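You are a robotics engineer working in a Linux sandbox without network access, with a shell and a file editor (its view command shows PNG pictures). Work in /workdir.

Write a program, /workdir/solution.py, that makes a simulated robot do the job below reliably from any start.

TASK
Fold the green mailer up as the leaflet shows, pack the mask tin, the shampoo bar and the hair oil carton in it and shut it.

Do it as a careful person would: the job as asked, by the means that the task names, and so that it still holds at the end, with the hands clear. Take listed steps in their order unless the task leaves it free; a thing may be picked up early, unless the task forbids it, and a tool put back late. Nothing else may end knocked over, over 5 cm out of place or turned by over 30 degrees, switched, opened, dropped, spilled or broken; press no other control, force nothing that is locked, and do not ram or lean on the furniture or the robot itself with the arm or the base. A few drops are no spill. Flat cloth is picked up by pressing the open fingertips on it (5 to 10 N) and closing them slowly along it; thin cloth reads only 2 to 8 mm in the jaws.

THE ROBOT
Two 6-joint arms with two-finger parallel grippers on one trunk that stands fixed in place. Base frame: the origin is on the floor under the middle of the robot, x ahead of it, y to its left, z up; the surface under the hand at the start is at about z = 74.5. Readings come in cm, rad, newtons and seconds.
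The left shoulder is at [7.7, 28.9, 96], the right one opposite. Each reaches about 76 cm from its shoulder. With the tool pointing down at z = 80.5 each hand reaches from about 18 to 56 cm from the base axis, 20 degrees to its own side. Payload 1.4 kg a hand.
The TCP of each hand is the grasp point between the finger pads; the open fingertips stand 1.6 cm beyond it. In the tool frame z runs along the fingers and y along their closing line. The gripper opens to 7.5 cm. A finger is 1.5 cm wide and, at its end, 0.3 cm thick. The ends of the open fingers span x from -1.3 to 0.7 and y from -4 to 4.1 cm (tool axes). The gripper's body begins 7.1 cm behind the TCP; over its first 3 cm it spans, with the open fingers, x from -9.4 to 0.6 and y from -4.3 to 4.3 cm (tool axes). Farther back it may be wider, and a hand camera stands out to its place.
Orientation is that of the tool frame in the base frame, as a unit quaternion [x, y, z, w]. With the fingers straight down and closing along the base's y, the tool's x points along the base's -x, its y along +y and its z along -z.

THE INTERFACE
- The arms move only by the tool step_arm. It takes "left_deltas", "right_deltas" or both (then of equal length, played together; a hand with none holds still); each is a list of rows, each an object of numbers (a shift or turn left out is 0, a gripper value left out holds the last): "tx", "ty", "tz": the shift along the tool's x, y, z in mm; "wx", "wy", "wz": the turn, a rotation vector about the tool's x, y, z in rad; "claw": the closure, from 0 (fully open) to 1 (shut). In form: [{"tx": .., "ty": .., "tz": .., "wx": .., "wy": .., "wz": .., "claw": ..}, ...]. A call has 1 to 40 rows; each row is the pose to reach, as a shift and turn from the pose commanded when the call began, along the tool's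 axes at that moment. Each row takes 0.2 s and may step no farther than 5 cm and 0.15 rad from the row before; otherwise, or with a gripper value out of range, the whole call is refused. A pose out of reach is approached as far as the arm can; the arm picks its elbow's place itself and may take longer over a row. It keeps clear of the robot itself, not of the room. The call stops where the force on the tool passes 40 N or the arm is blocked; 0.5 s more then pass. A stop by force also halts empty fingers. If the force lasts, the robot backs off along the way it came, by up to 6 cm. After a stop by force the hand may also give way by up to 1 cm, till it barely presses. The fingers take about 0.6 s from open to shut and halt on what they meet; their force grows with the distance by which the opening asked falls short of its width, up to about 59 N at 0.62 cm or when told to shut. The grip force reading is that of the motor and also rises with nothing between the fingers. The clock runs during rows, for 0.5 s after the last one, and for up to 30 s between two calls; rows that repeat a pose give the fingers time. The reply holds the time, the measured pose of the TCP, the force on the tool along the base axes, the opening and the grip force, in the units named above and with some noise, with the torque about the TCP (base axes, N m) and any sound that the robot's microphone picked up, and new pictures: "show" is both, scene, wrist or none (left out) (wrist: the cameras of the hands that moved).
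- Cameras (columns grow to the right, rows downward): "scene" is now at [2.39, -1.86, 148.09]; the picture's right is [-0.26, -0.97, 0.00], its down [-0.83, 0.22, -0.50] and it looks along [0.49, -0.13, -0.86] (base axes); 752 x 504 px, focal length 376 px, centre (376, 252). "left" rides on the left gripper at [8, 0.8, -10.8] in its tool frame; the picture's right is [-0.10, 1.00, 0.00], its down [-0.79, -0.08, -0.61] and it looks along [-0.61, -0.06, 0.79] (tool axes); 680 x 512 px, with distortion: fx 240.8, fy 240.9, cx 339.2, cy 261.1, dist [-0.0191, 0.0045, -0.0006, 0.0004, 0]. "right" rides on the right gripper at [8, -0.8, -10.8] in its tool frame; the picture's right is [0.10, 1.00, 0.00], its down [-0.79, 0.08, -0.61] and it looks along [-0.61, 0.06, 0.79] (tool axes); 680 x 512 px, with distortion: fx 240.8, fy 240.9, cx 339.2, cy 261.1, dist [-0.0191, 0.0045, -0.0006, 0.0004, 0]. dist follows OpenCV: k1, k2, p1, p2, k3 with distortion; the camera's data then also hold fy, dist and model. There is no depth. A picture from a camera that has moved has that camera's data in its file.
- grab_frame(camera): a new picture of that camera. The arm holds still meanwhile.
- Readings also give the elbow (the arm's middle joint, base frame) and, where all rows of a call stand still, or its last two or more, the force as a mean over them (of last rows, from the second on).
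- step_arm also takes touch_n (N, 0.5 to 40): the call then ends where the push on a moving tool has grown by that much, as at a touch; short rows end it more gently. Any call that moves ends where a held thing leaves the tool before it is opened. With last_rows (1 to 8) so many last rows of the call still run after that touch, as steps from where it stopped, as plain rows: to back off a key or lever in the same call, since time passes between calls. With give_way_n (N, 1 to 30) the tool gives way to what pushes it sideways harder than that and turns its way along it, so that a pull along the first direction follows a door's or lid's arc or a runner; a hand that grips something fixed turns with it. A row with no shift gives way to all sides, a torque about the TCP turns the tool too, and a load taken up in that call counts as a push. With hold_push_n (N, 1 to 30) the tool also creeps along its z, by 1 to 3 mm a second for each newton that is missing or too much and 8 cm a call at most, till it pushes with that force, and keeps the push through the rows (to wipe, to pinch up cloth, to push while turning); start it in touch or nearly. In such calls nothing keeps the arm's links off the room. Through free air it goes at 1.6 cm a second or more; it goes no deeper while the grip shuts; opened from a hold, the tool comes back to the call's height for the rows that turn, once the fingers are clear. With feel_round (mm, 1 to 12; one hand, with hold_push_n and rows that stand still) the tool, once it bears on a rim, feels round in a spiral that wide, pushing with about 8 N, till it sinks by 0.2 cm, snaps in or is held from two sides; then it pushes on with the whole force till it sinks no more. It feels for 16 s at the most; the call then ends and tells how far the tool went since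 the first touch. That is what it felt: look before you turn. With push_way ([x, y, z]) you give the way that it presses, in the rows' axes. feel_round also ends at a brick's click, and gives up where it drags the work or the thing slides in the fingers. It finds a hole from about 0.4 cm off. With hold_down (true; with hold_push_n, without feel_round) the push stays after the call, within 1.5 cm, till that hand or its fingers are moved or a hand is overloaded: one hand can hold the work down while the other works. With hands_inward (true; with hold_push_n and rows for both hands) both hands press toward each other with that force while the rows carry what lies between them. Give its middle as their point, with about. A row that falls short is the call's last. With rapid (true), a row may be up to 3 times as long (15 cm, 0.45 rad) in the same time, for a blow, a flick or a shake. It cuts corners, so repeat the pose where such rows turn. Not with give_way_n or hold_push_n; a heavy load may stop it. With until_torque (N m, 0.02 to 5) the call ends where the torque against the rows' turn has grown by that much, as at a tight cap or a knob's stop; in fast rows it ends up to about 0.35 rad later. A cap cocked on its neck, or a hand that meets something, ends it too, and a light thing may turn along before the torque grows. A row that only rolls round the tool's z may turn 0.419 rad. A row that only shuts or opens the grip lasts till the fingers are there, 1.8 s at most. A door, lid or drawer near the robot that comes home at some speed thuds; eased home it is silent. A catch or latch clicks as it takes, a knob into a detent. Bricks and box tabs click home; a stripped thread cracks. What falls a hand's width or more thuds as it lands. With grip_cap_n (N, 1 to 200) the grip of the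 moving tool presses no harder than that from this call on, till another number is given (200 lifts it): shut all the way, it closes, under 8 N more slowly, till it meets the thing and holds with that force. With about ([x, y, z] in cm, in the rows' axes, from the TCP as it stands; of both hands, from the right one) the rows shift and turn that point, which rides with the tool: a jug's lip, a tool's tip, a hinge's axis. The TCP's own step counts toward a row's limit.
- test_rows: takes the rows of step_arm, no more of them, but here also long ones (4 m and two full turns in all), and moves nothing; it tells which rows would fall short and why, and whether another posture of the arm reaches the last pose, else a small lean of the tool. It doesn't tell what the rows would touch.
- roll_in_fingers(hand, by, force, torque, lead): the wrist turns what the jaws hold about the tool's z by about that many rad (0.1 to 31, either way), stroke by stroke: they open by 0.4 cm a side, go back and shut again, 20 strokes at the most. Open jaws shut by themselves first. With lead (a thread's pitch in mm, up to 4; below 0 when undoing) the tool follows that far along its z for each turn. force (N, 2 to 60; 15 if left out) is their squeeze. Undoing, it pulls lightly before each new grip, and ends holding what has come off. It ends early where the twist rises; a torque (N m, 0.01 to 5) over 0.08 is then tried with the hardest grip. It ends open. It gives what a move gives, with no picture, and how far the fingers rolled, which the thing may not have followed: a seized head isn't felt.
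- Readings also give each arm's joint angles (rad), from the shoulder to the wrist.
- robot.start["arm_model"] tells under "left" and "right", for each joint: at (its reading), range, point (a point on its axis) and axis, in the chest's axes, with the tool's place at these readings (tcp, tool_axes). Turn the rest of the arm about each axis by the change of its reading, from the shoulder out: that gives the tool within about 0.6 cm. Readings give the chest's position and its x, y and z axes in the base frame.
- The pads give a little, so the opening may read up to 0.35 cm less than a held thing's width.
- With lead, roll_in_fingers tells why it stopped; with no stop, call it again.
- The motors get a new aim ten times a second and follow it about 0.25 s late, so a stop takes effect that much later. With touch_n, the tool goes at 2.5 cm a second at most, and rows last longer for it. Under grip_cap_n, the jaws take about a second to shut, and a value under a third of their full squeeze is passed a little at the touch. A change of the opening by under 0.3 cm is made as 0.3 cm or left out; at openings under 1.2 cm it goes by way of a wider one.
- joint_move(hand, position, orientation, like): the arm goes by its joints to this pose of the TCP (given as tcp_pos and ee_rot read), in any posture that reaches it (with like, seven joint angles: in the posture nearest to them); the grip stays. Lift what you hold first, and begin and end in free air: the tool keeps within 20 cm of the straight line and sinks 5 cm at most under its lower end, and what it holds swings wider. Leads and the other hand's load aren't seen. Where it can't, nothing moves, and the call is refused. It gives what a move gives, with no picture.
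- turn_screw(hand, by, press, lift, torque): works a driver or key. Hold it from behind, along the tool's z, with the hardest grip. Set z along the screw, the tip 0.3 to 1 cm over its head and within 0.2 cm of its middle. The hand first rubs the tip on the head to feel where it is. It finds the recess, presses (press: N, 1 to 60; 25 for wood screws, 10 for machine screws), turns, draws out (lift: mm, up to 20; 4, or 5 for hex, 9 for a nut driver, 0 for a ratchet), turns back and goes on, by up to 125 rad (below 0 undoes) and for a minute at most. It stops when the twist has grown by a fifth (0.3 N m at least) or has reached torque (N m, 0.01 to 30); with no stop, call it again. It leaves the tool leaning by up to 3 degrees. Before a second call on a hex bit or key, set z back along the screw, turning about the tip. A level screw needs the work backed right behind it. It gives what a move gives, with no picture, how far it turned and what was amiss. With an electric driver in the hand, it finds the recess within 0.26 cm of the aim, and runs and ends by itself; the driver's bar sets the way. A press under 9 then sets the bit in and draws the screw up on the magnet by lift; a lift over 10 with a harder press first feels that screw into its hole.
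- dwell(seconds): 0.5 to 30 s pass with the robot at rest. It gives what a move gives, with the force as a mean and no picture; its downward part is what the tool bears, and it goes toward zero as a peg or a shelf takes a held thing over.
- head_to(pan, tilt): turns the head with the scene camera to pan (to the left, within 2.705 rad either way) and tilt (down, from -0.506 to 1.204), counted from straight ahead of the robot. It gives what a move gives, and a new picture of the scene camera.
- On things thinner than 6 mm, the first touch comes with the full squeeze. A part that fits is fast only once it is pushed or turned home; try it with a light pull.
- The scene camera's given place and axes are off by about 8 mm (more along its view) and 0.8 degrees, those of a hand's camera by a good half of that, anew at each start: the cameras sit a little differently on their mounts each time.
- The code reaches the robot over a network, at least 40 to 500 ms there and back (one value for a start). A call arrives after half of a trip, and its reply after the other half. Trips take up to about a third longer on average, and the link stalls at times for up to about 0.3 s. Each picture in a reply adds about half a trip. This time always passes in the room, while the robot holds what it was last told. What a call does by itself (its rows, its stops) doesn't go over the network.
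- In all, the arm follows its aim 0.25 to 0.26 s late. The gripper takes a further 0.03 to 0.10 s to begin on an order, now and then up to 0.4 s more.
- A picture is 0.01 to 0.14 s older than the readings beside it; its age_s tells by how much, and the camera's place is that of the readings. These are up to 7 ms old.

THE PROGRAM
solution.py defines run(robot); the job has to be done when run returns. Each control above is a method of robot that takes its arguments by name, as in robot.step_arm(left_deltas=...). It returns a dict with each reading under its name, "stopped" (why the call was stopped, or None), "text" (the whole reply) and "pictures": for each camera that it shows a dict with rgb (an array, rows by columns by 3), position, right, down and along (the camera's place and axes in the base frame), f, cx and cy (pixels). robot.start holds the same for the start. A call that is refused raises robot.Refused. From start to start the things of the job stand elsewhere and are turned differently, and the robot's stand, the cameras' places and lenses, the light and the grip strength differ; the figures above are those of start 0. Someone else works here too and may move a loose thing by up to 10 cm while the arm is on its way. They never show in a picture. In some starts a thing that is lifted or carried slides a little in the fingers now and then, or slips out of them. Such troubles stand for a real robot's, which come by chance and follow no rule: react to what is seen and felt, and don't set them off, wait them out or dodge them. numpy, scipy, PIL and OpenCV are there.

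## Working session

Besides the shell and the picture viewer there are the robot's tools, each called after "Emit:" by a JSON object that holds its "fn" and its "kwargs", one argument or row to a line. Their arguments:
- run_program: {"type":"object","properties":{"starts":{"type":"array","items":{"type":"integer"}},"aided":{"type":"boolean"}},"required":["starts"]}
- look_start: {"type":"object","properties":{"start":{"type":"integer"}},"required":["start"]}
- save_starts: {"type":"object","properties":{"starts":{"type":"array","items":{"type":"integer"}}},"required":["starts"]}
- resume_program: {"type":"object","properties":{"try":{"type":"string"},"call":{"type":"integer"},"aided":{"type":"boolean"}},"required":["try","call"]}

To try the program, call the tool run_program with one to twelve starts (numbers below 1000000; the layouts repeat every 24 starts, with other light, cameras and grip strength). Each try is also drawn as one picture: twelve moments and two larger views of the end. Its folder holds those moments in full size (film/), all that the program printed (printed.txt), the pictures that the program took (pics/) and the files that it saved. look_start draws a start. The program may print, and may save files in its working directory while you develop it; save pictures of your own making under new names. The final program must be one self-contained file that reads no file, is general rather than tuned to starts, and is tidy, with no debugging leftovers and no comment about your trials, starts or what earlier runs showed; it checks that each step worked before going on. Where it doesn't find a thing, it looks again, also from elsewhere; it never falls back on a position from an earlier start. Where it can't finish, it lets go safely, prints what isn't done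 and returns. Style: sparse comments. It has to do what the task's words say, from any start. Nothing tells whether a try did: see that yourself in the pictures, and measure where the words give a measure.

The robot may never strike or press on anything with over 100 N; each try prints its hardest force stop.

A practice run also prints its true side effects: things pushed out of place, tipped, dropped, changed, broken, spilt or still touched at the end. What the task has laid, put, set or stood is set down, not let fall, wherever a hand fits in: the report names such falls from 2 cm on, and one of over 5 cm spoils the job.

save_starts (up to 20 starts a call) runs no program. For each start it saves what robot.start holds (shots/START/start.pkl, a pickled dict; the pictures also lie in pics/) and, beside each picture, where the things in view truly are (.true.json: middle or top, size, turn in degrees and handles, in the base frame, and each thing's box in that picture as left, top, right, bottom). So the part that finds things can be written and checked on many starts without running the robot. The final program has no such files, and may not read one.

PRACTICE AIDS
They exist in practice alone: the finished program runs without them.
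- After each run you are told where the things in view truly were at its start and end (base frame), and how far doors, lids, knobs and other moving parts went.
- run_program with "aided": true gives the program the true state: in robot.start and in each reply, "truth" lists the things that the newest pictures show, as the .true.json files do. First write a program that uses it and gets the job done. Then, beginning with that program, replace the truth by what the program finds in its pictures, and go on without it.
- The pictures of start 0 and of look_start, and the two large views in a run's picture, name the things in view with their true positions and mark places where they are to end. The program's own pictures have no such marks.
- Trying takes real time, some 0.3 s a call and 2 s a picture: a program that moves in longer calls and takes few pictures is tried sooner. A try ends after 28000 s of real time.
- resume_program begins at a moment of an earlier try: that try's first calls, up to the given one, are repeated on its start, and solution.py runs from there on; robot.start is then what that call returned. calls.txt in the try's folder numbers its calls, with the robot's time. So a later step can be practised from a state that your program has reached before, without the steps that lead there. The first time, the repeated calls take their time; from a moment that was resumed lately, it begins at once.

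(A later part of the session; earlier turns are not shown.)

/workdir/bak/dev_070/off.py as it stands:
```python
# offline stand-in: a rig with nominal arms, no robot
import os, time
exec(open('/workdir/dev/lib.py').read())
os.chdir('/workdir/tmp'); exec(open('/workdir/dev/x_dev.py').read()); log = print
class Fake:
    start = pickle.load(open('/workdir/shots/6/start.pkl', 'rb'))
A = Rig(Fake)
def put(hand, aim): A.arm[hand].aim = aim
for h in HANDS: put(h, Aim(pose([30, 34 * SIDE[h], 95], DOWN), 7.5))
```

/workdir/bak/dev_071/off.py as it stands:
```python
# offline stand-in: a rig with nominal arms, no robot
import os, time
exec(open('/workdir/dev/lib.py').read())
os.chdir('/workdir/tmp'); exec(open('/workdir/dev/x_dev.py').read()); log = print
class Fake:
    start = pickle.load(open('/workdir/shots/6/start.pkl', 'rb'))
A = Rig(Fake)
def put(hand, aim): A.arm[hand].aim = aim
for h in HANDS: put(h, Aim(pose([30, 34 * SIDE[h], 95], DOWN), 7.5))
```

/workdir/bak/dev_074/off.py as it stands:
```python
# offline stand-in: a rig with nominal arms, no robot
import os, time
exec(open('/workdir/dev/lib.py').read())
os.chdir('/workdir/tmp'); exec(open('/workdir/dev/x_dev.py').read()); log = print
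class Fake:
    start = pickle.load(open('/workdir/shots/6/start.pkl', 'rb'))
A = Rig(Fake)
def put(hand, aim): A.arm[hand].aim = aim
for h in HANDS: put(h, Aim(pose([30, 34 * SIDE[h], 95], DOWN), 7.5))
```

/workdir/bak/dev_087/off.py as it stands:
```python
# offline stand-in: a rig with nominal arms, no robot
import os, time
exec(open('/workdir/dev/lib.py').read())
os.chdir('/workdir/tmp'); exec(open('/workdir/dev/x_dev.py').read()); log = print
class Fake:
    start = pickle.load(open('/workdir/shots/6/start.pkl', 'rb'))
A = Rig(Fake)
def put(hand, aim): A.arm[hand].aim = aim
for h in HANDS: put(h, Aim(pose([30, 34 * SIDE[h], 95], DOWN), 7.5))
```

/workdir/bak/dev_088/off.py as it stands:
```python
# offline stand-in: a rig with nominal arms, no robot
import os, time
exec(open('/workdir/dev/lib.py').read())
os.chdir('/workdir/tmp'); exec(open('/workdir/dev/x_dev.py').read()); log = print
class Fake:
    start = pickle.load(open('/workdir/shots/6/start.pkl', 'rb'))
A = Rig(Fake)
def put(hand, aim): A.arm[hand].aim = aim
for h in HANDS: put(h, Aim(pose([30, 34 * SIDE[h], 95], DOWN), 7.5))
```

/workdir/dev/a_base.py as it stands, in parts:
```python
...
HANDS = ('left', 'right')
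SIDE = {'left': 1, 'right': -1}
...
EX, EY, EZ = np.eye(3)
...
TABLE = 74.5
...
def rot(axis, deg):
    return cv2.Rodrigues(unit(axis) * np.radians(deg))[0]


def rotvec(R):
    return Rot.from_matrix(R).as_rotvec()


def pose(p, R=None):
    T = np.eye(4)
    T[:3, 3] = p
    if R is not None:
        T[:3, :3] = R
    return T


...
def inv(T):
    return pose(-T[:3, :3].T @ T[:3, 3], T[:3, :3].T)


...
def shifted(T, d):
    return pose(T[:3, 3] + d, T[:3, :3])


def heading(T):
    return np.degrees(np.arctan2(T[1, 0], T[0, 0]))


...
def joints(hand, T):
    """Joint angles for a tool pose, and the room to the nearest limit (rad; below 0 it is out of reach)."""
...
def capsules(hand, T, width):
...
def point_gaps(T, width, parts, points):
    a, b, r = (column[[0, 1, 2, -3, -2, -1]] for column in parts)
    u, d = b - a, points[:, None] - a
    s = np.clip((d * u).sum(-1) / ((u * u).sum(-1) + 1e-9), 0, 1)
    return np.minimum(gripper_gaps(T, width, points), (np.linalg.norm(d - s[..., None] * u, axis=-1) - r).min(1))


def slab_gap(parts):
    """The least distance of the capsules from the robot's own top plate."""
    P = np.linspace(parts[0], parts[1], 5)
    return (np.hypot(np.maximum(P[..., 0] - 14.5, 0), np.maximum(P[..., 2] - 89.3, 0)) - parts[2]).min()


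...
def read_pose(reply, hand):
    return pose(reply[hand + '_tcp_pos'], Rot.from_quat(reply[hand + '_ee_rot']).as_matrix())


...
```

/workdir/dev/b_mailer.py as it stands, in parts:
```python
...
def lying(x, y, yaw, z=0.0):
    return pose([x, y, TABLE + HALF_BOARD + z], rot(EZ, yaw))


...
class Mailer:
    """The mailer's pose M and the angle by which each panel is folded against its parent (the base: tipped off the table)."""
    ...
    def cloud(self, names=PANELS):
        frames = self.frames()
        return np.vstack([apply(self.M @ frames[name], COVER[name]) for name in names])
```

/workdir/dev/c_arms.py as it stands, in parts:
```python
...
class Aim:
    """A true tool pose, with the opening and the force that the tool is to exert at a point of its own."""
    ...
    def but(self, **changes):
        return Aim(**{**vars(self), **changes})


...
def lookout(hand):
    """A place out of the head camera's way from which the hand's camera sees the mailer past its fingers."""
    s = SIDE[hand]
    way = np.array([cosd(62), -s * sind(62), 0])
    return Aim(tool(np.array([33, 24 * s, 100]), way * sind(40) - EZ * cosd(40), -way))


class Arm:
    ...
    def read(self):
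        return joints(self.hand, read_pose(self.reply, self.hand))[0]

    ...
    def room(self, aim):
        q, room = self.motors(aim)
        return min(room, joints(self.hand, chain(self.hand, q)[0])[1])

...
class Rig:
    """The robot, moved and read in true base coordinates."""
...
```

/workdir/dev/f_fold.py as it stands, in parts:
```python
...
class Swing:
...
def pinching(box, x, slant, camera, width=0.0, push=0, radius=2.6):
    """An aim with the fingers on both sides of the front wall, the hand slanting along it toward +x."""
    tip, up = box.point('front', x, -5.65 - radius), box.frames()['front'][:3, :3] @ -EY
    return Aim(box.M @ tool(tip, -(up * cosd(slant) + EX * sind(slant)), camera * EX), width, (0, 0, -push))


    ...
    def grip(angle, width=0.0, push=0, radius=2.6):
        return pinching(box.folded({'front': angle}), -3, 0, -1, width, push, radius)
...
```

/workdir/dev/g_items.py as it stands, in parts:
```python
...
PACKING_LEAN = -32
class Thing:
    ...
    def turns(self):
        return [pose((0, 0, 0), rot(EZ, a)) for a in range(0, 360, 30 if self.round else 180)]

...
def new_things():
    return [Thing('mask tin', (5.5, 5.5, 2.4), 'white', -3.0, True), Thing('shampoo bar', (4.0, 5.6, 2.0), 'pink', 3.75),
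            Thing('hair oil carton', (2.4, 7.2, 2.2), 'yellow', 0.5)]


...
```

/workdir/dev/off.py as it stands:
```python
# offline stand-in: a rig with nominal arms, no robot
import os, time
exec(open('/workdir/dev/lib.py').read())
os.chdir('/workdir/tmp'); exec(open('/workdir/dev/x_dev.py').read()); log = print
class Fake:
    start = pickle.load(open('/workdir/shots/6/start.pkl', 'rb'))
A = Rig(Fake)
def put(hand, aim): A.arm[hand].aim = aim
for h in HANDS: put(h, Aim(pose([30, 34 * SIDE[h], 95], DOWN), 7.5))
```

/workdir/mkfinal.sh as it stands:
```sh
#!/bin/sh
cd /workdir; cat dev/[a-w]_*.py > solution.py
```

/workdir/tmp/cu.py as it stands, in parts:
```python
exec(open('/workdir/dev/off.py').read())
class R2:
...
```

```bash
cd /workdir; ls runs/094_start90/pics | grep -E "^5[6-8]" | grep png | tr '\n' ' '; sed -n 495,524p runs/094_start90/calls.txt | tr '\n' ';'; cat > tmp/r90.py <<'E'
exec(open('/workdir/dev/off.py').read())
A.things=new_things()
for h in HANDS: put(h, lookout(h).but(width=7.5))
t=A.things[1]
for dx in (0,0.8,1.5,2.5):
  t.T=pose((26.8+dx,30.7,TABLE),rot(EZ,-121))
  print('dx',dx)
  for lean in (PACKING_LEAN,):
   for skew in (0,12,-12):
    for turn in t.turns():
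      start = t.T @ turn @ pose((0, 0, 0), rot(EZ, skew))
      T=start@t.grip(lean)
      print(skew, round(heading(start)), [round(A.arm['left'].room(Aim(shifted(T,h*EZ))),2) for h in (0,5)], joints('left',T)[0].round(2), round(slab_gap(capsules('left',T,5.9)),1))
E
python3 tmp/r90.py
```

```text
560_left.png 561_right.png 564_left.png 568_scene.png 569_left.png 570_right.png 572_scene.png 573_left.png 574_right.png 575_scene.png 576_scene.png 577_left.png 578_right.png 581_left.png 585_scene.png 586_left.png 587_right.png 589_scene.png 495 1129.4 s step_arm;496 1129.6 s grab_frame;497 1129.8 s grab_frame;498 1130.1 s grab_frame;499 1131.1 s grab_frame;500 1131.4 s grab_frame;501 1131.7 s grab_frame;502 1131.9 s grab_frame;503 1133.6 s step_arm;504 1137.2 s step_arm;505 1137.3 s grab_frame;506 1138.5 s step_arm;507 1139.4 s step_arm;508 1141.5 s step_arm;509 1141.7 s grab_frame;510 1142.0 s grab_frame;511 1142.2 s grab_frame;512 1146.0 s step_arm;513 1146.1 s grab_frame;514 1146.4 s grab_frame;515 1146.7 s grab_frame;516 1148.1 s grab_frame;517 1148.4 s grab_frame;518 1148.6 s grab_frame;519 1148.9 s grab_frame;520 1150.7 s step_arm;521 1154.2 s step_arm;522 1154.3 s grab_frame;523 1155.5 s step_arm;524 1156.6 s step_arm;dx 0
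0 -121 [np.float64(-0.69), np.float64(-0.69)] [0.09 0.47 2.25 0.93 1.81 2.75] 5.9
0 59 [np.float64(0.13), np.float64(0.23)] [-0.22 -0.    2.92 -0.2   1.2  -0.68] -0.7
12 -109 [np.float64(-0.84), np.float64(-0.84)] [0.04 0.49 2.23 0.97 1.72 2.9 ] 6.4
12 71 [np.float64(0.08), np.float64(0.19)] [-0.16 -0.03  2.97 -0.3   1.32 -0.43] -2.0
-12 -133 [np.float64(-0.53), np.float64(-0.53)] [0.13 0.44 2.29 0.88 1.89 2.59] 5.5
-12 47 [np.float64(0.2), np.float64(0.29)] [-0.27  0.04  2.85 -0.07  1.1  -0.94] 1.1
dx 0.8
0 -121 [np.float64(-0.69), np.float64(-0.69)] [0.08 0.49 2.22 0.94 1.81 2.75] 6.7
0 59 [np.float64(0.16), np.float64(0.25)] [-0.21  0.03  2.89 -0.2   1.2  -0.67] 0.1
12 -109 [np.float64(-0.84), np.float64(-0.84)] [0.04 0.51 2.19 0.98 1.72 2.89] 7.2
12 71 [np.float64(0.11), np.float64(0.21)] [-0.16  0.    2.94 -0.3   1.32 -0.42] -1.2
-12 -133 [np.float64(-0.53), np.float64(-0.53)] [0.12 0.46 2.26 0.89 1.89 2.59] 6.3
-12 47 [np.float64(0.23), np.float64(0.32)] [-0.26  0.07  2.82 -0.07  1.11 -0.93] 1.9
dx 1.5
0 -121 [np.float64(-0.69), np.float64(-0.69)] [0.08 0.51 2.19 0.96 1.81 2.74] 7.4
0 59 [np.float64(0.19), np.float64(0.28)] [-0.2   0.05  2.86 -0.2   1.2  -0.66] 0.8
12 -109 [np.float64(-0.83), np.float64(-0.83)] [0.04 0.53 2.16 1.   1.72 2.89] 7.9
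12 71 [np.float64(0.14), np.float64(0.23)] [-0.15  0.03  2.91 -0.3   1.32 -0.42] -0.5
-12 -133 [np.float64(-0.53), np.float64(-0.53)] [0.12 0.48 2.23 0.9  1.89 2.59] 7.0
-12 47 [np.float64(0.25), np.float64(0.34)] [-0.25  0.09  2.8  -0.07  1.11 -0.92] 2.6
dx 2.5
0 -121 [np.float64(-0.68), np.float64(-0.68)] [0.08 0.53 2.14 0.98 1.81 2.74] 8.4
0 59 [np.float64(0.22), np.float64(0.31)] [-0.19  0.08  2.83 -0.2   1.21 -0.65] 1.8
12 -109 [np.float64(-0.83), np.float64(-0.83)] [0.04 0.55 2.11 1.02 1.72 2.89] 8.9
12 71 [np.float64(0.18), np.float64(0.26)] [-0.14  0.06  2.87 -0.3   1.33 -0.41] 0.5
-12 -133 [np.float64(-0.52), np.float64(-0.52)] [0.11 0.51 2.18 0.92 1.89 2.58] 8.0
-12 47 [np.float64(0.29), np.float64(0.37)] [-0.23  0.12  2.76 -0.07  1.11 -0.91] 3.6
```

```bash
cd /workdir; cat mk.sh; ls dev; cat dev/e3*.py | head -40; cat dev/e2*.py | head -60
```

```text
#!/bin/sh
cd /workdir; cat dev/[a-w]_*.py dev/x_dev.py dev/$1.py > solution.py
a_base.py
b_mailer.py
b_view.py
b_watch.py
c_arms.py
d_calib.py
e1.py
e2.py
e3.py
e_arrange.py
f_fold.py
g_items.py
h_lid.py
j_job.py
lib.py
mont.py
off.py
recs.py
sub.py
x_dev.py

def run(robot):
    DEV['watch'] = True
    guarded(robot, Job.get_ready, Job.clear_table, Job.fold_tray)

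@wrapped(globals(), 'lock_side')
def _(old, rig, box, s):
    if not DEV.get(('failed', s)):
        DEV['failed', s] = True
        raise Trouble('injected')
    return old(rig, box, s)

def run(robot):
    def go(job):
        restore(job, '089_start74/cp_311')
        DEV['watch'] = True
        for s in (-1, 1):
            job.until('roll a side wall in', lambda: job.box.locked(s), fold_side, s, tries=2, place=work_places(job.rig.table)[1])
    guarded(robot, go)
```

```bash
cd /workdir; cat dev/x_dev.py; cat dev/e1.py; cat > dev/e4.py <<'E'

def run(robot):
    rig = Rig(robot)
    t = new_things()[1]
    S = read_pose(robot.start, 'left')
    for (x, y) in ((25.5, 30.7), (26.8, 30.7), (28, 30.7), (30, 30.7), (27, 20), (27, 40), (24, 15), (22, 45)):
        for yaw in (47, 90, 20):
            T = pose((x, y, TABLE), rot(EZ, yaw)) @ t.grip(PACKING_LEAN)
            for h in (5, 0):
                G = shifted(T, h * EZ)
                q, room = joints('left', G)
                if room < 0.0:
                    continue
                D = inv(S) @ G
                v = np.r_[D[:3, 3] * 10, rotvec(D[:3, :3]), 0.2]
                r = robot.test_rows(left_deltas=[dict(zip(('tx', 'ty', 'tz', 'wx', 'wy', 'wz', 'claw'), v.tolist()))])
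                print(x, y, yaw, h, 'room %.2f slab %.1f' % (room, slab_gap(capsules('left', G, 5.9))), q.round(2), r['text'][:260].replace('\n', ' '))
E
./mk.sh e4
```

```text
import pickle, time, os, sys, traceback
np.set_printoptions(precision=2, suppress=True, linewidth=200)
LOG, MOVES = open('log.txt', 'w'), open('moves.txt', 'w')
def log(*a):
    print(*a, file=LOG, flush=True)
    print(*a, file=MOVES, flush=True)

DEV = dict(G=np.eye(4), n=0, calls=0, rec=True, seen=None)
JOB = []

def wrapped(owner, name):
    def deco(f):
        old = owner[name] if isinstance(owner, dict) else getattr(owner, name)
        new = lambda *a, **k: f(old, *a, **k)
        owner.__setitem__(name, new) if isinstance(owner, dict) else setattr(owner, name, new)
    return deco

@wrapped(Rig, 'note')
def _(old, self, reply):
    old(self, reply)
    for k, v in reply.items():
        if not re.match(r'(left|right)_|(left|right) joints|chest|head pan|t$|text|stopped|pictures|truth|arm_model|taken|stops so far', k): log('EXTRA', reply['t'], k, v)

def caller():
    names = [f'{f.name}:{f.lineno}' for f in traceback.extract_stack() if f.name not in ('<lambda>', '_', 'caller', 'move', 'go', 'send')]
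    return '>'.join(names[-2:])

@wrapped(Rig, 'send')
def _(old, self, ways, grip):
    old(self, ways, grip)
    r = self.reply
    for h in ways:
        arm = self.arm[h]
        err = apply(arm.at(), arm.aim.point) - apply(arm.aim.T, arm.aim.point)
        print(' ', DEV['calls'], r['t'], caller(), h[0], len(ways[h]), apply(arm.aim.T, arm.aim.point).round(1), 'err', err.round(1), 'F', arm.exerts().round(0), 'read', np.round(r[h + '_wrist_force']), 'w', arm.width(), file=MOVES, flush=True)
    if r['stopped'] or 'out of reach' in r['text']: log('STOP', r['t'], 'call', DEV['calls'], caller(), (r['stopped'] or 'out of reach')[:90])

class Spy:
    def __init__(self, robot):
        self.robot, self.start, self.truth, self.Refused = robot, robot.start, {}, getattr(robot, 'Refused', KeyError)
    def __getattr__(self, name):
        def call(**k):
            r = getattr(self.robot, name)(**k)
            DEV['calls'] += 1
            if name == 'grab_frame': self.truth.update({t['name']: t for t in r.get('truth') or []})
            return r
        return call

def short(n):
    return ''.join(w[0] for w in n.split()[2:]).upper() if n != 'green mailer lid' else 'lid'

NAMES = dict(FW='front', BW='back', lid='lid', TF='tuck')
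for c, s in (('L', -1), ('R', 1)):
    NAMES.update({c + 'OW': ('outer', s), c + 'WT': ('top', s), c + 'IW': ('inner', s), c + 'FE': ('front ear', s), c + 'BE': ('back ear', s), c + 'LW': ('wing', s)})
SHORT = {'base': 'tip', **{v: k for k, v in NAMES.items()}}

def truth_box(T, box):
    m = T.get('green mailer')
    M = DEV['G'] @ lying(*m['centre'][:2], m['yaw']) if m else box.M
    return Mailer(M, {**box.angle, **{NAMES[short(t['name'])]: t['now'] for t in T.values() if 'now' in t}})

def record(A, tag, box, views, **more):
    DEV['n'] += 1
    if DEV['rec']:
        pickle.dump(dict(views={c: dict(T=v.T, f=v.f, c=v.c, dist=v.dist, png=cv2.imencode('.png', np.uint8(v.rgb.round().clip(0, 255)))[1]) for c, v in views.items()}, truth=A.robot.truth, G=DEV['G'],
                     arms={h: (a.at(), a.width()) for h, a in A.arm.items()}, tag=tag, prior=(box.M, box.angle), things=[t.T for t in A.things], **more), open(f"rec_{DEV['n']:03d}.pkl", 'wb'))
    return A.robot.truth

@wrapped(globals(), 'sighting')
def _(old, A, cameras=('scene',) + HANDS):
    A.robot.truth = {}
    seen = old(A, cameras)
    fit = seen.fit
    def fitting(prior):
        box = fit(prior)
        T = record(A, 'observe', prior, dict(zip(cameras, seen.views)))
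        true, old = truth_box(T, box), DEV['seen'] or {}
        news = {n: a for n, a in box.angle.items() if abs(a - old.get(n, 0)) > 2.5 or abs(a - true.angle[n]) > 4}
        DEV['seen'] = {**old, **news}
        log(f"      obs{DEV['n']} q{seen.share(box):.2f}", box.M[:2, 3].round(1), round(heading(box.M)), *[f'POSE ERR {gap(true.M, box.M)[0]:.1f}'] * (not near(true.M, box.M, 0.4, 1.5)),
            *[f"{SHORT[n]}={a:.0f}" + f"/{true.angle[n]:.0f}" * int(abs(a - true.angle[n]) > 2.5) for n, a in news.items()])
        return box
    seen.fit = fitting
    return seen

@wrapped(globals(), 'locate')
def _(old, thing, views, centre, reach, z=TABLE):
    T, A = old(thing, views, centre, reach, z), JOB[0].rig
    if len(views) == 1 or thing is A.things[0] or T is None:
        record(A, 'thing', JOB[0].box, dict(enumerate(views)), name=thing.name, centre=centre, reach=reach, z=z)
    t = A.robot.truth.get(thing.name)
    if len(views) == 1 or T is None: log('   seen', thing.name, 'rec', DEV['n'], len(views), T if T is None or thing.T is None else (T - thing.T)[:2, 3].round(1))
    if t:
        c = apply(DEV['G'], t['centre'])
        if (T is None and len(views) == 1) or (T is not None and np.linalg.norm(T[:2, 3] - c[:2]) > 1.5):
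            log('VISION FAIL', thing.name, 'rec', DEV['n'], len(views), None if T is None else T[:2, 3], c, 'tilt', t.get('tilt'))
    return T

@wrapped(globals(), 'seen_inside')
def _(old, thing, view):
    ok = old(thing, view)
    if not ok:
        record(JOB[0].rig, 'inside', JOB[0].box, dict(scene=view), name=thing.name); log('   NOT INSIDE', thing.name, 'rec', DEV['n'])
    return ok

@wrapped(globals(), 'carry')
def _(old, rig, box, thing, way, goal, rise):
    log('   carry', thing.name, way[1], way[2], goal[:2, 3].round(1))
    return old(rig, box, thing, way, goal, rise)

def checkpoint(job):
    A = job.rig
    state = dict(arms={h: dict(x=a.cal.x, frame=a.cal.frame, sent=a.sent, slack=a.slack, trim=a.trim, aim=vars(a.aim)) for h, a in A.arm.items()}, seat=A.scene_seat, gains=A.gains,
                 table=vars(A.table), things=[t.T for t in job.things], box=(job.box.M, job.box.angle), dev=DEV)
    pickle.dump(state, open(f"cp_{DEV['calls']}.pkl", 'wb'))

def restore(job, path):
    d, A = pickle.load(open('/workdir/runs/' + path + '.pkl', 'rb')), job.rig
    for h, a in A.arm.items():
        s = d['arms'][h]
        a.cal.x, a.cal.frame, a.sent, a.slack, a.trim, a.aim = s['x'], s['frame'], s['sent'], s['slack'], s['trim'], Aim(**s['aim'])
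    A.scene_seat, A.table, job.box = d['seat'], Table.__new__(Table), Mailer(*d['box'])
    vars(A.table).update(d['table'])
    A.gains = d.get('gains', dict(scene=1, left=1, right=1))
    for th, T in zip(job.things, d['things']): th.T = T
    DEV.update(d['dev']); DEV['seen'] = None

@wrapped(Job, 'attempt')
def _(old, job, what, step, args, check):
    checkpoint(job)
    log('==', what, job.rig.reply['t'], 'cp', DEV['calls'])
    def logged(*a):
        try: return step(*a)
        except Trouble as trouble:
            log('TROUBLE', str(trouble)[:100], [f'{f.name}:{f.lineno}' for f in traceback.extract_tb(trouble.__traceback__) if f.name not in ('<lambda>', '_', 'logged')][:3]); raise
    old(job, what, logged, args, check)
    T = job.rig.robot.truth
    if what.startswith(('set', 'pack')):
        log('      things', *[f"{th.name.split()[-1]} {th.T[:2, 3].round(1)}" + (f" e{(th.T[:2, 3] - apply(DEV['G'], T[th.name]['centre'])[:2]).round(1)}" if th.name in T else '') for th in job.things])

@wrapped(Job, 'get_ready')
def _(old, job):
    old(job)
    t = job.rig.table
    log('table', t.front, t.back, t.right, t.left, job.box.M[:2, 3], round(heading(job.box.M)), 't', job.rig.reply['t'], 'cp', DEV['calls'])
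    m = job.rig.robot.truth.get('green mailer')
    if m: DEV['G'] = job.box.M @ inv(lying(*m['centre'][:2], m['yaw']))
    checkpoint(job)

def gaps(A, hand, aim, box, skip=()):
    w = aim.width if aim.width is not None else A.arm[hand].aim.width
    parts = capsules(hand, aim.T, w)
    g = {n: point_gaps(aim.T, w, parts, box.cloud([n])).min() for n in PANELS if n not in skip}
    o = A.arm[OTHER[hand]]
    near = ' '.join(f"{n if isinstance(n, str) else n[0] + '+-'[n[1] < 0]}={v:.1f}" for n, v in sorted(g.items(), key=lambda e: e[1])[:3])
    return f'room {A.arm[hand].room(aim):.2f} slab {slab_gap(parts):.1f} low {lowest(parts) - TABLE:.1f} arm {arm_gap(parts, capsules(o.hand, o.aim.T, o.aim.width)):.1f} | {near}'

def guarded(robot, *steps):
    job = Job(Spy(robot)); JOB.append(job)
    try:
        for step in steps: step(job)
        log('FINISHED', job.rig.reply['t'], DEV['calls'])
    except Exception:
        log('FAILED', job.rig.reply['t'], [f'{f.name}:{f.lineno}' for f in traceback.extract_tb(sys.exc_info()[2]) if f.name not in ('<lambda>', '_')], repr(sys.exc_info()[1]))

def peeking(*names):
    @wrapped(Rig, 'send')
    def _(old, self, ways, grip):
        old(self, ways, grip)
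        if DEV.get('peek') and 'travel' not in caller():
            self.robot.truth = {}
            self.look('scene')
            log('      peek', {short(n): t['now'] for n, t in self.robot.truth.items() if 'now' in t and short(n) in names})
    DEV['peek'] = True

@wrapped(globals(), 'lock_side')
def _(old, rig, box, s):
    job = JOB[0]; keep, job.box = job.box, box
    checkpoint(job); job.box = keep
    log('   lock', s, 'cp', DEV['calls'], rig.reply['t'])
    DEV['side'] = 'LR'[s > 0] if DEV.get('watch') else None
    try: return old(rig, box, s)
    finally: DEV['side'] = None

@wrapped(Rig, 'send')
def _(old, self, ways, grip):
    old(self, ways, grip)
    if DEV.get('side'):
        self.robot.truth = {}
        self.look('scene')
        c, r = DEV['side'], self.reply; h = next(iter(ways)); T = {short(n): t['now'] for n, t in self.robot.truth.items() if 'now' in t}
        log('      peek', DEV['calls'] - 1, len(ways[h]), 'w', r[h + '_width'], 'g', round(r[h + '_grasp_force']), 'F', self.arm[h].exerts().round(0), np.round(r[h + '_wrist_force']),
            [T.get(k) for k in (c + 'OW', c + 'WT', c + 'IW', 'FW', 'BW')], r.get('heard') or '')


def run(robot):
    guarded(robot, Job.get_ready, Job.clear_table, Job.fold_tray, Job.pack, Job.shut)
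```

Emit:
{"fn": "run_program", "kwargs": {
  "starts": [90]
}}

```text
start 90: the program ran to its end; ended at 7 s after 46 calls; force stops 0; side effects: none; picture: runs/095_start90/film.png
truly, at the start (base frame, cm): green mailer middle [36.6, 0.9, 74.6], turned -93.0 degrees; mask tin middle [44.4, -32.9, 75.7], turned -174.0 degrees; green mailer inside top [37.0, 0.9, 74.8], turned -93.0 degrees; shampoo bar middle [26.8, 30.7, 75.5], turned -121.0 degrees; hair oil carton middle [56.6, 23.7, 75.6], turned 123.0 degrees; green mailer left front ear middle [28.5, 13.3, 74.6], turned to -0.0 degrees (shut 90.0, open 0.0); green mailer right front ear middle [27.3, -10.6, 74.6], turned to -0.0 degrees (shut 90.0, open 0.0); green mailer left outer wall middle [37.2, 13.9, 74.6], turned to -0.0 degrees (shut 90.0, open 0.0); green mailer left wall top middle [37.4, 17.4, 74.6], turned to 0.0 degrees (shut 90.0, open 0.0); green mailer left inner wall middle [37.6, 20.8, 74.6], turned to 0.0 degrees (shut 90.0, open 0.0); green mailer front wall middle [27.8, 1.4, 74.6], turned to 0.0 degrees (shut 90.0, open 0.0); green mailer right outer wall middle [35.9, -12.1, 74.6], turned to -0.0 degrees (shut 90.0, open 0.0); green mailer right wall top middle [35.7, -15.6, 74.6], turned to 0.0 degrees (shut 90.0, open 0.0); green mailer right inner wall middle [35.6, -19.0, 74.6], turned to 0.0 degrees (shut 90.0, open 0.0); green mailer left back ear middle [45.9, 12.4, 74.6], turned to 0.0 degrees (shut 90.0, open 0.0); green mailer right back ear middle [44.6, -11.5, 74.6], turned to 0.0 degrees (shut 90.0, open 0.0)
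truly, at the end (base frame, cm): green mailer middle [36.6, 0.9, 74.6], turned -93.0 degrees; mask tin middle [44.4, -32.9, 75.7], turned -174.0 degrees; green mailer inside top [37.0, 0.9, 74.8], turned -93.0 degrees; shampoo bar middle [26.8, 30.7, 75.5], turned -121.0 degrees; hair oil carton middle [56.6, 23.7, 75.6], turned 123.0 degrees; green mailer left front ear middle [28.5, 13.3, 74.6], turned to -0.0 degrees (shut 90.0, open 0.0); green mailer right front ear middle [27.3, -10.6, 74.6], turned to -0.0 degrees (shut 90.0, open 0.0); green mailer left outer wall middle [37.2, 13.9, 74.6], turned to -0.0 degrees (shut 90.0, open 0.0); green mailer left wall top middle [37.4, 17.4, 74.6], turned to 0.0 degrees (shut 90.0, open 0.0); green mailer left inner wall middle [37.6, 20.8, 74.6], turned to 0.0 degrees (shut 90.0, open 0.0); green mailer front wall middle [27.8, 1.4, 74.6], turned to 0.0 degrees (shut 90.0, open 0.0); green mailer right outer wall middle [35.9, -12.1, 74.6], turned to -0.0 degrees (shut 90.0, open 0.0); green mailer right wall top middle [35.7, -15.6, 74.6], turned to 0.0 degrees (shut 90.0, open 0.0); green mailer right inner wall middle [35.6, -19.0, 74.6], turned to 0.0 degrees (shut 90.0, open 0.0); green mailer left back ear middle [45.9, 12.4, 74.6], turned to 0.0 degrees (shut 90.0, open 0.0); green mailer right back ear middle [44.6, -11.5, 74.6], turned to 0.0 degrees (shut 90.0, open 0.0)
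truly, parts that move: green mailer left front ear turns from 90 (shut) to 0 (open) degrees: -0 at the start, -0 to -0 on the way, -0 at the end; green mailer right front ear turns from 90 (shut) to 0 (open) degrees: -0 at the start, -0 to -0 on the way, -0 at the end; green mailer left outer wall turns from 90 (shut) to 0 (open) degrees: -0 at the start, -0 to -0 on the way, -0 at the end; green mailer left wall top turns from 90 (shut) to 0 (open) degrees: 0 at the start, 0 to 0 on the way, 0 at the end; green mailer left inner wall turns from 90 (shut) to 0 (open) degrees: 0 at the start, 0 to 0 on the way, 0 at the end; green mailer front wall turns from 90 (shut) to 0 (open) degrees: 0 at the start, 0 to 0 on the way, 0 at the end; green mailer right outer wall turns from 90 (shut) to 0 (open) degrees: -0 at the start, -0 to -0 on the way, -0 at the end; green mailer right wall top turns from 90 (shut) to 0 (open) degrees: 0 at the start, 0 to 0 on the way, 0 at the end
07  2.86 -0.27  1.28 -0.51] left hand would fall short: row 1 (row 1: the arm would meet the robot's body; short by 5.9 cm and 0.087 rad; no clear posture reaches the last pose from here; it does with the tool turned by [-0.436, 0.0, -0.279] rad about the base axes)
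27 40 20 5 room 0.11 slab 6.0 [-0.68  0.19  2.34  0.81  1.05 -1.95] every row is in reach
27 40 20 0 room 0.11 slab 6.0 [-0.68  0.35  2.4   0.59  1.05 -1.95] every row is in reach
24 15 47 5 room 0.24 slab -1.7 [ 0.68 -0.25  2.81  0.03  1.53 -0.06] every row is in reach
24 15 47 0 room 0.15 slab -1.7 [ 0.68  0.05  2.9  -0.37  1.53 -0.06] left hand would fall short: row 1 (row 1: the arm would meet the robot's body; short by 4.2 cm and 0.157 rad; no clear posture reaches the last pose from here; it does with the tool turned by [-0.332, 0.297, -0.279] rad about the base axes)
24 15 90 5 room 0.35 slab -2.2 [ 0.88 -0.15  2.7   0.21  1.99  0.8 ] every row is in reach
24 15 90 0 room 0.27 slab -2.2 [ 0.88  0.11  2.78 -0.13  1.99  0.8 ] left hand would fall short: row 1 (row 1: the arm would meet the robot's body; short by 4.2 cm and 0.087 rad; no clear posture reaches the last pose from here; it does with the tool turned by [0.0, 0.524, 0.0] rad about the base axes)
24 15 20 5 room 0.30 slab 3.0 [ 0.54 -0.19  2.75  0.13  1.23 -0.6 ] every row is in reach
24 15 20 0 room 0.22 slab 3.0 [ 0.54  0.08  2.83 -0.23  1.23 -0.6 ] every row is in reach
22 45 47 5 room 0.27 slab -2.2 [-1.01  0.09  2.45  0.72  1.02 -1.79] left hand would fall short: row 1 (row 1: the arm would meet the robot's body; short by 2.0 cm and 0.052 rad; no clear posture reaches the last pose from here; it does with the tool turned by [-0.157, 0.157, -0.14] rad about the base axes)
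22 45 47 0 room 0.27 slab -2.2 [-1.01  0.27  2.52  0.47  1.02 -1.79] left hand would fall short: row 1 (row 1: the arm would meet the robot's body; short by 5.8 cm and 0.14 rad; no clear posture reaches the last pose from here; it does with the tool turned by [-0.157, 0.157, -0.14] rad about the base axes)
22 45 90 5 room 0.32 slab -2.2 [-0.97 -0.19  2.73  0.26  1.12 -0.89] left hand would fall short: row 1 (row 1: the arm would meet the robot's body; short by 16.2 cm and 0.244 rad; another posture of the arm reaches the last pose)
22 45 90 0 room 0.23 slab -2.2 [-0.97  0.07  2.82 -0.09  1.12 -0.89] left hand would fall short: row 1 (row 1: the arm would meet the robot's body; short by 19.7 cm and 0.262 rad; another posture of the arm reaches the last pose)
```

```bash
cd /workdir; ./mkfinal.sh; cut -c1-175 runs/095_start90/printed.txt | sed 's/left hand would fall short: row 1 (row 1://'
```

```text
25.5 30.7 47 5 room 0.25 slab -0.2 [-0.29 -0.29  2.8   0.33  1.1  -0.96] every row is in reach
25.5 30.7 47 0 room 0.16 slab -0.2 [-0.29 -0.01  2.89 -0.05  1.1  -0.96]  the arm would meet the robot's body; short by 5.0 cm and 0.1
25.5 30.7 90 5 room 0.12 slab -2.2 [-0.05 -0.49  2.93  0.14  1.54 -0.04]  the arm would meet the robot's body; short by 7.4 cm and 0.1
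25.5 30.7 90 0 room 0.00 slab -2.2 [-0.05 -0.1   3.05 -0.36  1.54 -0.04]  the arm would meet the robot's body; short by 5.0 cm and 0.0
25.5 30.7 20 5 room 0.42 slab 4.5 [-0.33 -0.09  2.63  0.59  1.01 -1.55] every row is in reach
25.5 30.7 20 0 room 0.34 slab 4.5 [-0.33  0.13  2.71  0.29  1.01 -1.55] every row is in reach
26.8 30.7 47 5 room 0.29 slab 1.1 [-0.27 -0.23  2.76  0.3   1.1  -0.94] every row is in reach
26.8 30.7 47 0 room 0.20 slab 1.1 [-0.27  0.04  2.85 -0.07  1.1  -0.94]  the arm would meet the robot's body; short by 4.7 cm and 0.15
26.8 30.7 90 5 room 0.15 slab -2.2 [-0.05 -0.4   2.9   0.09  1.55 -0.04] every row is in reach
26.8 30.7 90 0 room 0.05 slab -2.2 [-0.05 -0.04  3.   -0.37  1.55 -0.04]  the arm would meet the robot's body; short by 4.9 cm and 0.0
26.8 30.7 20 5 room 0.46 slab 5.8 [-0.31 -0.04  2.59  0.57  1.01 -1.52] every row is in reach
26.8 30.7 20 0 room 0.39 slab 5.8 [-0.31  0.17  2.66  0.28  1.01 -1.52] every row is in reach
28 30.7 47 5 room 0.33 slab 2.3 [-0.25 -0.18  2.72  0.27  1.11 -0.92] every row is in reach
28 30.7 47 0 room 0.24 slab 2.3 [-0.25  0.08  2.81 -0.07  1.11 -0.92]  the arm would meet the robot's body; short by 4.0 cm and 0.122 
28 30.7 90 5 room 0.19 slab -1.8 [-0.04 -0.33  2.86  0.06  1.55 -0.04] every row is in reach
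28 30.7 90 0 room 0.09 slab -1.8 [-0.04  0.    2.96 -0.38  1.55 -0.04]  the arm would meet the robot's body; short by 4.9 cm and 0.087
28 30.7 20 5 room 0.50 slab 7.0 [-0.29 -0.    2.55  0.56  1.01 -1.5 ] every row is in reach
28 30.7 20 0 room 0.43 slab 7.0 [-0.29  0.2   2.62  0.28  1.01 -1.5 ] every row is in reach
30 30.7 47 5 room 0.39 slab 4.3 [-0.23 -0.1   2.66  0.24  1.12 -0.9 ] every row is in reach
30 30.7 47 0 room 0.32 slab 4.3 [-0.23  0.14  2.73 -0.07  1.12 -0.9 ] every row is in reach
30 30.7 90 5 room 0.26 slab 0.2 [-0.04 -0.22  2.79  0.01  1.55 -0.03] every row is in reach
30 30.7 90 0 room 0.17 slab 0.2 [-0.04  0.07  2.88 -0.37  1.55 -0.03]  the arm would meet the robot's body; short by 4.6 cm and 0.087 
30 30.7 20 5 room 0.57 slab 9.0 [-0.27  0.06  2.48  0.55  1.01 -1.47] every row is in reach
30 30.7 20 0 room 0.50 slab 9.0 [-0.27  0.25  2.55  0.29  1.01 -1.47] every row is in reach
27 20 47 5 room 0.25 slab 1.3 [ 0.35 -0.24  2.8   0.06  1.36 -0.35] every row is in reach
27 20 47 0 room 0.17 slab 1.3 [ 0.35  0.06  2.88 -0.32  1.36 -0.35]  the arm would meet the robot's body; short by 3.8 cm and 0.14 rad
27 20 90 5 room 0.28 slab -2.2 [ 0.58 -0.22  2.77  0.1   1.86  0.51] every row is in reach
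27 20 90 0 room 0.19 slab -2.2 [ 0.58  0.07  2.86 -0.27  1.86  0.51]  the arm would meet the robot's body; short by 4.2 cm and 0.087 r
27 20 20 5 room 0.37 slab 6.0 [ 0.24 -0.13  2.68  0.25  1.11 -0.9 ] every row is in reach
27 20 20 0 room 0.29 slab 6.0 [ 0.24  0.12  2.76 -0.07  1.11 -0.9 ] every row is in reach
27 40 47 5 room 0.52 slab 1.3 [-0.69  0.02  2.53  0.51  1.02 -1.42] every row is in reach
27 40 47 0 room 0.45 slab 1.3 [-0.69  0.22  2.6   0.24  1.02 -1.42] every row is in reach
27 40 90 5 room 0.28 slab -2.2 [-0.58 -0.22  2.77  0.1   1.28 -0.51]  the arm would meet the robot's body; short by 0.3 cm and 0.0 rad
27 40 90 0 room 0.19 slab -2.2 [-0.58  0.07  2.86 -0.27  1.28 -0.51]  the arm would meet the robot's body; short by 5.9 cm and 0.087 r
27 40 20 5 room 0.11 slab 6.0 [-0.68  0.19  2.34  0.81  1.05 -1.95] every row is in reach
27 40 20 0 room 0.11 slab 6.0 [-0.68  0.35  2.4   0.59  1.05 -1.95] every row is in reach
24 15 47 5 room 0.24 slab -1.7 [ 0.68 -0.25  2.81  0.03  1.53 -0.06] every row is in reach
24 15 47 0 room 0.15 slab -1.7 [ 0.68  0.05  2.9  -0.37  1.53 -0.06]  the arm would meet the robot's body; short by 4.2 cm and 0.157 r
24 15 90 5 room 0.35 slab -2.2 [ 0.88 -0.15  2.7   0.21  1.99  0.8 ] every row is in reach
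24 15 90 0 room 0.27 slab -2.2 [ 0.88  0.11  2.78 -0.13  1.99  0.8 ]  the arm would meet the robot's body; short by 4.2 cm and 0.087 r
24 15 20 5 room 0.30 slab 3.0 [ 0.54 -0.19  2.75  0.13  1.23 -0.6 ] every row is in reach
24 15 20 0 room 0.22 slab 3.0 [ 0.54  0.08  2.83 -0.23  1.23 -0.6 ] every row is in reach
22 45 47 5 room 0.27 slab -2.2 [-1.01  0.09  2.45  0.72  1.02 -1.79]  the arm would meet the robot's body; short by 2.0 cm and 0.052 r
22 45 47 0 room 0.27 slab -2.2 [-1.01  0.27  2.52  0.47  1.02 -1.79]  the arm would meet the robot's body; short by 5.8 cm and 0.14 ra
22 45 90 5 room 0.32 slab -2.2 [-0.97 -0.19  2.73  0.26  1.12 -0.89]  the arm would meet the robot's body; short by 16.2 cm and 0.244 
22 45 90 0 room 0.23 slab -2.2 [-0.97  0.07  2.82 -0.09  1.12 -0.89]  the arm would meet the robot's body; short by 19.7 cm and 0.262 
```

```bash
cd /workdir
ls -d runs/08[5-9]_* runs/09[0-3]_*| tr '\n' ' '; for r in runs/093_* ; do echo $r; grep -E "^==|obs" $r/log.txt | awk '/^==/{printf "\n%s %s %s %s: ", $2,$3,$4,$5; next} {match($0,/\] -?[0-9]+/); printf "%s ", substr($0,RSTART+2,RLENGTH-2)}' | tail -16; echo; done
```

```text
runs/085_start54 runs/086_start54 runs/087_start54 runs/088_start72 runs/088_start73 runs/088_start74 runs/088_start75 runs/088_start76 runs/088_start77 runs/088_start78 runs/088_start79 runs/088_start80 runs/088_start81 runs/088_start82 runs/088_start83 runs/089_start72 runs/089_start74 runs/089_start76 runs/089_start82 runs/090_start74 runs/091_start74 runs/092_start74 runs/093_start74 runs/093_start74

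roll a side wall: -88 -88 -89 -86 -86 
roll a side wall: -86 -86 
roll a side wall: -86 -85 -92 -92 
bring the mailer to: -90 
roll a side wall: -90 -90 
```

```bash
cd /workdir; cat dev/b_mailer.py; cat dev/recs.py
```

```text
# ---------------------------------------------------------------- the mailer
# Its frame: origin in the middle of the base panel's board, x to its right end, y to the lid, z up.

HALF_BOARD = 0.15


def lying(x, y, yaw, z=0.0):
    return pose([x, y, TABLE + HALF_BOARD + z], rot(EZ, yaw))


def both_halves(half):
    return half + [(-x, y) for x, y in half[::-1]]


def panel_table():
    """For each panel of the flat blank: its parent, a point on its crease, the way out from that, and its outline."""
    table = {
        'base': (None, (0, 5.65), -EY, both_halves([(9.82, -5.65), (9.82, 5.65)])),
        'front': ('base', (0, -5.65), -EY, both_halves([(0.01, -11.05), (0.9, -11.95), (9.5, -11.95), (9.5, -5.65)])),
        'back': ('base', (0, 5.65), EY, both_halves([(9.5, 5.65), (9.5, 11.96)])),
        'lid': ('back', (0, 11.96), EY, both_halves([(8.7, 11.96), (8.7, 22.9)])),
        'tuck': ('lid', (0, 22.9), EY, both_halves([(8.28, 22.9), (8.28, 26.47), (8.11, 27.33),
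                                                    (7.62, 28.06), (6.89, 28.55), (6.03, 28.72)]))}
    ear = [(9.5, 6.0), (14.77, 6.0), (14.77, 10.2), (12.14, 11.68), (9.5, 11.68)]
    for s in (1, -1):
        for name, parent, outline in (
                ('front ear', 'front', [(x, -y) for x, y in ear[::-1]]), ('back ear', 'back', ear),
                ('outer', 'base', [(9.82, -5.82), (16.13, -5.82), (16.13, 5.82), (9.82, 5.82)]),
                ('top', ('outer', s), [(16.13, -5.6), (16.82, -5.4), (16.82, 5.4), (16.13, 5.6)]),
                ('inner', ('top', s), [(16.82, -5.39), (23, -5.1), (23, 5.1), (16.82, 5.39)]),
                ('wing', 'lid', [(8.7, 12.1), (10, 12.55), (11, 13.11), (12, 13.99), (13, 15.18),
                                 (14.14, 16.91), (14.14, 20.46), (8.7, 22.39)])):
            table[name, s] = parent, (s * outline[0][0], 0), s * EX, [(s * x, y) for x, y in outline[::s]]
    return {name: (parent, np.r_[spot, 0], out, np.c_[outline, np.zeros(len(outline))])
            for name, (parent, spot, out, outline) in table.items()}


def along_outline(outline, spacing):
    """Points along a closed outline, and the way that it runs at each."""
    points, ways = [], []
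    for a, b in zip(outline, np.roll(outline, -1, axis=0)):
        n = int(np.ceil(np.linalg.norm(b - a) / spacing))
        points += list(a + (np.arange(n)[:, None] + 0.5) / n * (b - a))
        ways += [unit(b - a)] * n
    return np.array(points), np.array(ways)


def covering(outline):
    grid = np.mgrid[-23:23:1.2, -12:29:1.2].reshape(2, -1).T
    inside = [cv2.pointPolygonTest(outline[:, :2].astype(np.float32), p, False) > 0 for p in grid.tolist()]
    return np.r_[outline, along_outline(outline, 0.6)[0], np.c_[grid, np.zeros(len(grid))][inside]]


PANELS = panel_table()
COVER = {name: covering(panel[3]) for name, panel in PANELS.items()}


class Mailer:
    """The mailer's pose M and the angle by which each panel is folded against its parent (the base: tipped off the table)."""

    def __init__(self, M, angle=()):
        self.M, self.angle = M, {**dict.fromkeys(PANELS, 0.0), **dict(angle)}

    def folded(self, changes):
        return Mailer(self.M, {**self.angle, **changes})

    def locked(self, s):
        return all(abs(self.angle[name, s] - 90) < 10 for name in ('outer', 'top', 'inner'))

    def restings(self):
        """The ways in which it may have come to rest: on its base or, while the back wall is low, tipped onto its lid."""
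        tipped = [self.folded({'base': a, 'back': a}) for a in (6, 12, 18) if self.angle['back'] < 40]
        return [self.folded({'base': 0})] + tipped

    def play(self, name):
        """By how much a crease's angle is likely to differ from what is expected."""
        if name == 'base' and self.angle[name] < 4:
            return 0.02
        if isinstance(name, tuple) and name[0] != 'wing' and self.locked(name[1]):
            return 0.5
        return 0.7 if abs(self.angle[name]) < 4 else 8

    def frames(self):
        """What takes each panel from the flat blank to where it is, in the mailer's frame."""
        out = {None: np.eye(4)}
        for name, (parent, spot, way, _) in PANELS.items():
            R = rot((way[1], -way[0], 0), self.angle[name])
            out[name] = out[parent] @ pose(spot - R @ spot, R)
        return out

    def point(self, name, x, y, z=0.0):
        return apply(self.frames()[name], (x, y, z))

    def normal(self, name):
        return self.frames()[name][:3, 2]

    def cloud(self, names=PANELS):
        frames = self.frames()
        return np.vstack([apply(self.M @ frames[name], COVER[name]) for name in names])
exec(open('/workdir/dev/lib.py').read())
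def short(n): return ''.join(w[0] for w in n.split()[2:]).upper() if n != 'green mailer lid' else 'lid'
NAMES = dict(FW='front', BW='back', lid='lid', TF='tuck')
for c, s in (('L', -1), ('R', 1)):
    NAMES.update({c + 'OW': ('outer', s), c + 'WT': ('top', s), c + 'IW': ('inner', s), c + 'FE': ('front ear', s), c + 'BE': ('back ear', s), c + 'LW': ('wing', s)})
SHORT = {'base': 'tip', **{v: k for k, v in NAMES.items()}}
CREASES = list(PANELS)[1:]
def true_box(d):
    T, prior = d['truth'], Mailer(*d['prior']); m = T.get('green mailer')
    M = d['G'] @ lying(*m['centre'][:2], m['yaw']) if m else prior.M
    return Mailer(M, {**prior.angle, **{NAMES[short(t['name'])]: t['now'] for t in T.values() if 'now' in t}})
def crop(view, box, size=420, img=None, draw=None):
    uv = view.project(box.cloud()); lo, hi = np.clip(uv.min(0) - 12, 0, 750), np.clip(uv.max(0) + 12, 0, [view.rgb.shape[1], view.rgb.shape[0]])
    k = size / max((hi - lo).max(), 50); A = np.array([[k, 0, -k * lo[0]], [0, k, -k * lo[1]]])
    im = cv2.warpAffine(np.ascontiguousarray(view.rgb[..., ::-1]) if img is None else img, A, (size, size), flags=cv2.INTER_CUBIC)
    for pts, col in draw or []:
        for p in (pts @ A[:, :2].T + A[:, 2]): cv2.circle(im, tuple(np.int32(np.clip(p, -9, 999) * 4)), 4, col, -1, shift=2)
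    return im
def rec_views(d, balance=True):
    out = {}
    for c, r in d['views'].items():
        p = dict(rgb=cv2.imdecode(r['png'], 1), position=r['T'][:3, 3], right=r['T'][:3, 0], down=r['T'][:3, 1], along=r['T'][:3, 2], f=r['f'][0], fy=r['f'][1], cx=r['c'][0], cy=r['c'][1], dist=r['dist'])
        out[c] = View(p, View(p).balance() if balance else 1)
    return out
```

```bash
cd /workdir; cat > tmp/wg.py <<'E'
exec(open('/workdir/dev/off.py').read())
ang={'front':88,'back':90}
for s in (1,-1):
    for n in ('outer','top','inner','front ear','back ear'): ang[n,s]=90
for lid,tuck,w in ((0,0,92),(3,0,100),(-4,58,92),(8,58,92),(14,58,92)):
    box=Mailer(lying(42,0,-95),{**ang,'lid':lid,'tuck':tuck,('wing',1):w,('wing',-1):w})
    print('lid',lid,'tuck',tuck,'wing',w)
    cl=box.cloud(['lid','tuck',('wing',1),('wing',-1)])
    for hand in HANDS:
        out=[]
        for slant,camera in product((0,-30,30,-40,40,-48,48),(1,-1)):
            grip=((3 if abs(slant)<35 else 4)*np.sign(slant or SIDE[hand]),slant,camera)
            aim=pinching(box,*grip); parts=capsules(hand,aim.T,2.4)
            room=min(A.arm[hand].room(aim),A.arm[hand].room(pinching(box,*grip,radius=9)))
            up=pinching(box,*grip,radius=9)
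            if room>0.1: out.append(f"{slant}/{camera}: r{room:.2f} g{point_gaps(aim.T,2.4,parts,cl).min():.1f} up{point_gaps(up.T,2.4,capsules(hand,up.T,2.4),cl).min():.1f}")
        print('  ',hand,' | '.join(out))
E
python3 tmp/wg.py
```

```text
lid 0 tuck 0 wing 92
   left 0/-1: r0.40 g2.0 up2.3 | -30/1: r0.12 g2.0 up2.0 | -30/-1: r0.99 g2.0 up2.0 | -40/1: r0.19 g2.0 up2.1 | -40/-1: r0.92 g2.0 up2.1 | -48/1: r0.21 g2.4 up2.1 | -48/-1: r0.77 g2.0 up2.1
   right 0/1: r0.29 g2.0 up2.3 | 30/1: r1.02 g2.0 up2.0 | 40/1: r0.85 g2.0 up2.1 | 48/1: r0.76 g2.0 up2.1
lid 3 tuck 0 wing 100
   left 0/-1: r0.40 g1.7 up2.1 | -30/1: r0.12 g1.7 up1.8 | -30/-1: r0.99 g1.6 up1.8 | -40/1: r0.19 g1.8 up1.9 | -40/-1: r0.92 g1.6 up1.9 | -48/1: r0.21 g2.4 up1.9 | -48/-1: r0.77 g1.7 up1.9
   right 0/1: r0.29 g1.7 up2.1 | 30/1: r1.02 g1.7 up1.8 | 40/1: r0.85 g1.7 up1.9 | 48/1: r0.76 g1.7 up1.9
lid -4 tuck 58 wing 92
   left 0/-1: r0.40 g2.3 up2.8 | -30/1: r0.12 g2.1 up2.5 | -30/-1: r0.99 g-0.7 up2.5 | -40/1: r0.19 g2.3 up2.5 | -40/-1: r0.92 g-0.1 up2.5 | -48/1: r0.21 g2.7 up2.5 | -48/-1: r0.77 g1.5 up2.5
   right 0/1: r0.29 g2.3 up2.8 | 30/1: r1.02 g0.5 up2.5 | 40/1: r0.85 g0.5 up2.5 | 48/1: r0.76 g1.7 up2.5
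lid 8 tuck 58 wing 92
   left 0/-1: r0.40 g0.6 up0.8 | -30/1: r0.12 g0.9 up1.1 | -30/-1: r0.99 g-1.0 up0.8 | -40/1: r0.19 g1.3 up1.2 | -40/-1: r0.92 g-0.5 up0.8 | -48/1: r0.21 g1.8 up1.2 | -48/-1: r0.77 g0.9 up0.8
   right 0/1: r0.29 g0.9 up0.8 | 30/1: r1.02 g-0.3 up0.8 | 40/1: r0.85 g-0.1 up0.8 | 48/1: r0.76 g0.8 up0.8
lid 14 tuck 58 wing 92
   left 0/-1: r0.40 g0.1 up-0.5 | -30/1: r0.12 g0.1 up0.1 | -30/-1: r0.99 g-0.6 up-0.5 | -40/1: r0.19 g0.8 up0.5 | -40/-1: r0.92 g-0.0 up-0.4 | -48/1: r0.21 g1.4 up0.5 | -48/-1: r0.77 g0.1 up-0.1
   right 0/1: r0.29 g0.1 up-0.5 | 30/1: r1.02 g-0.2 up-0.5 | 40/1: r0.85 g0.1 up-0.4 | 48/1: r0.76 g0.1 up-0.1
```

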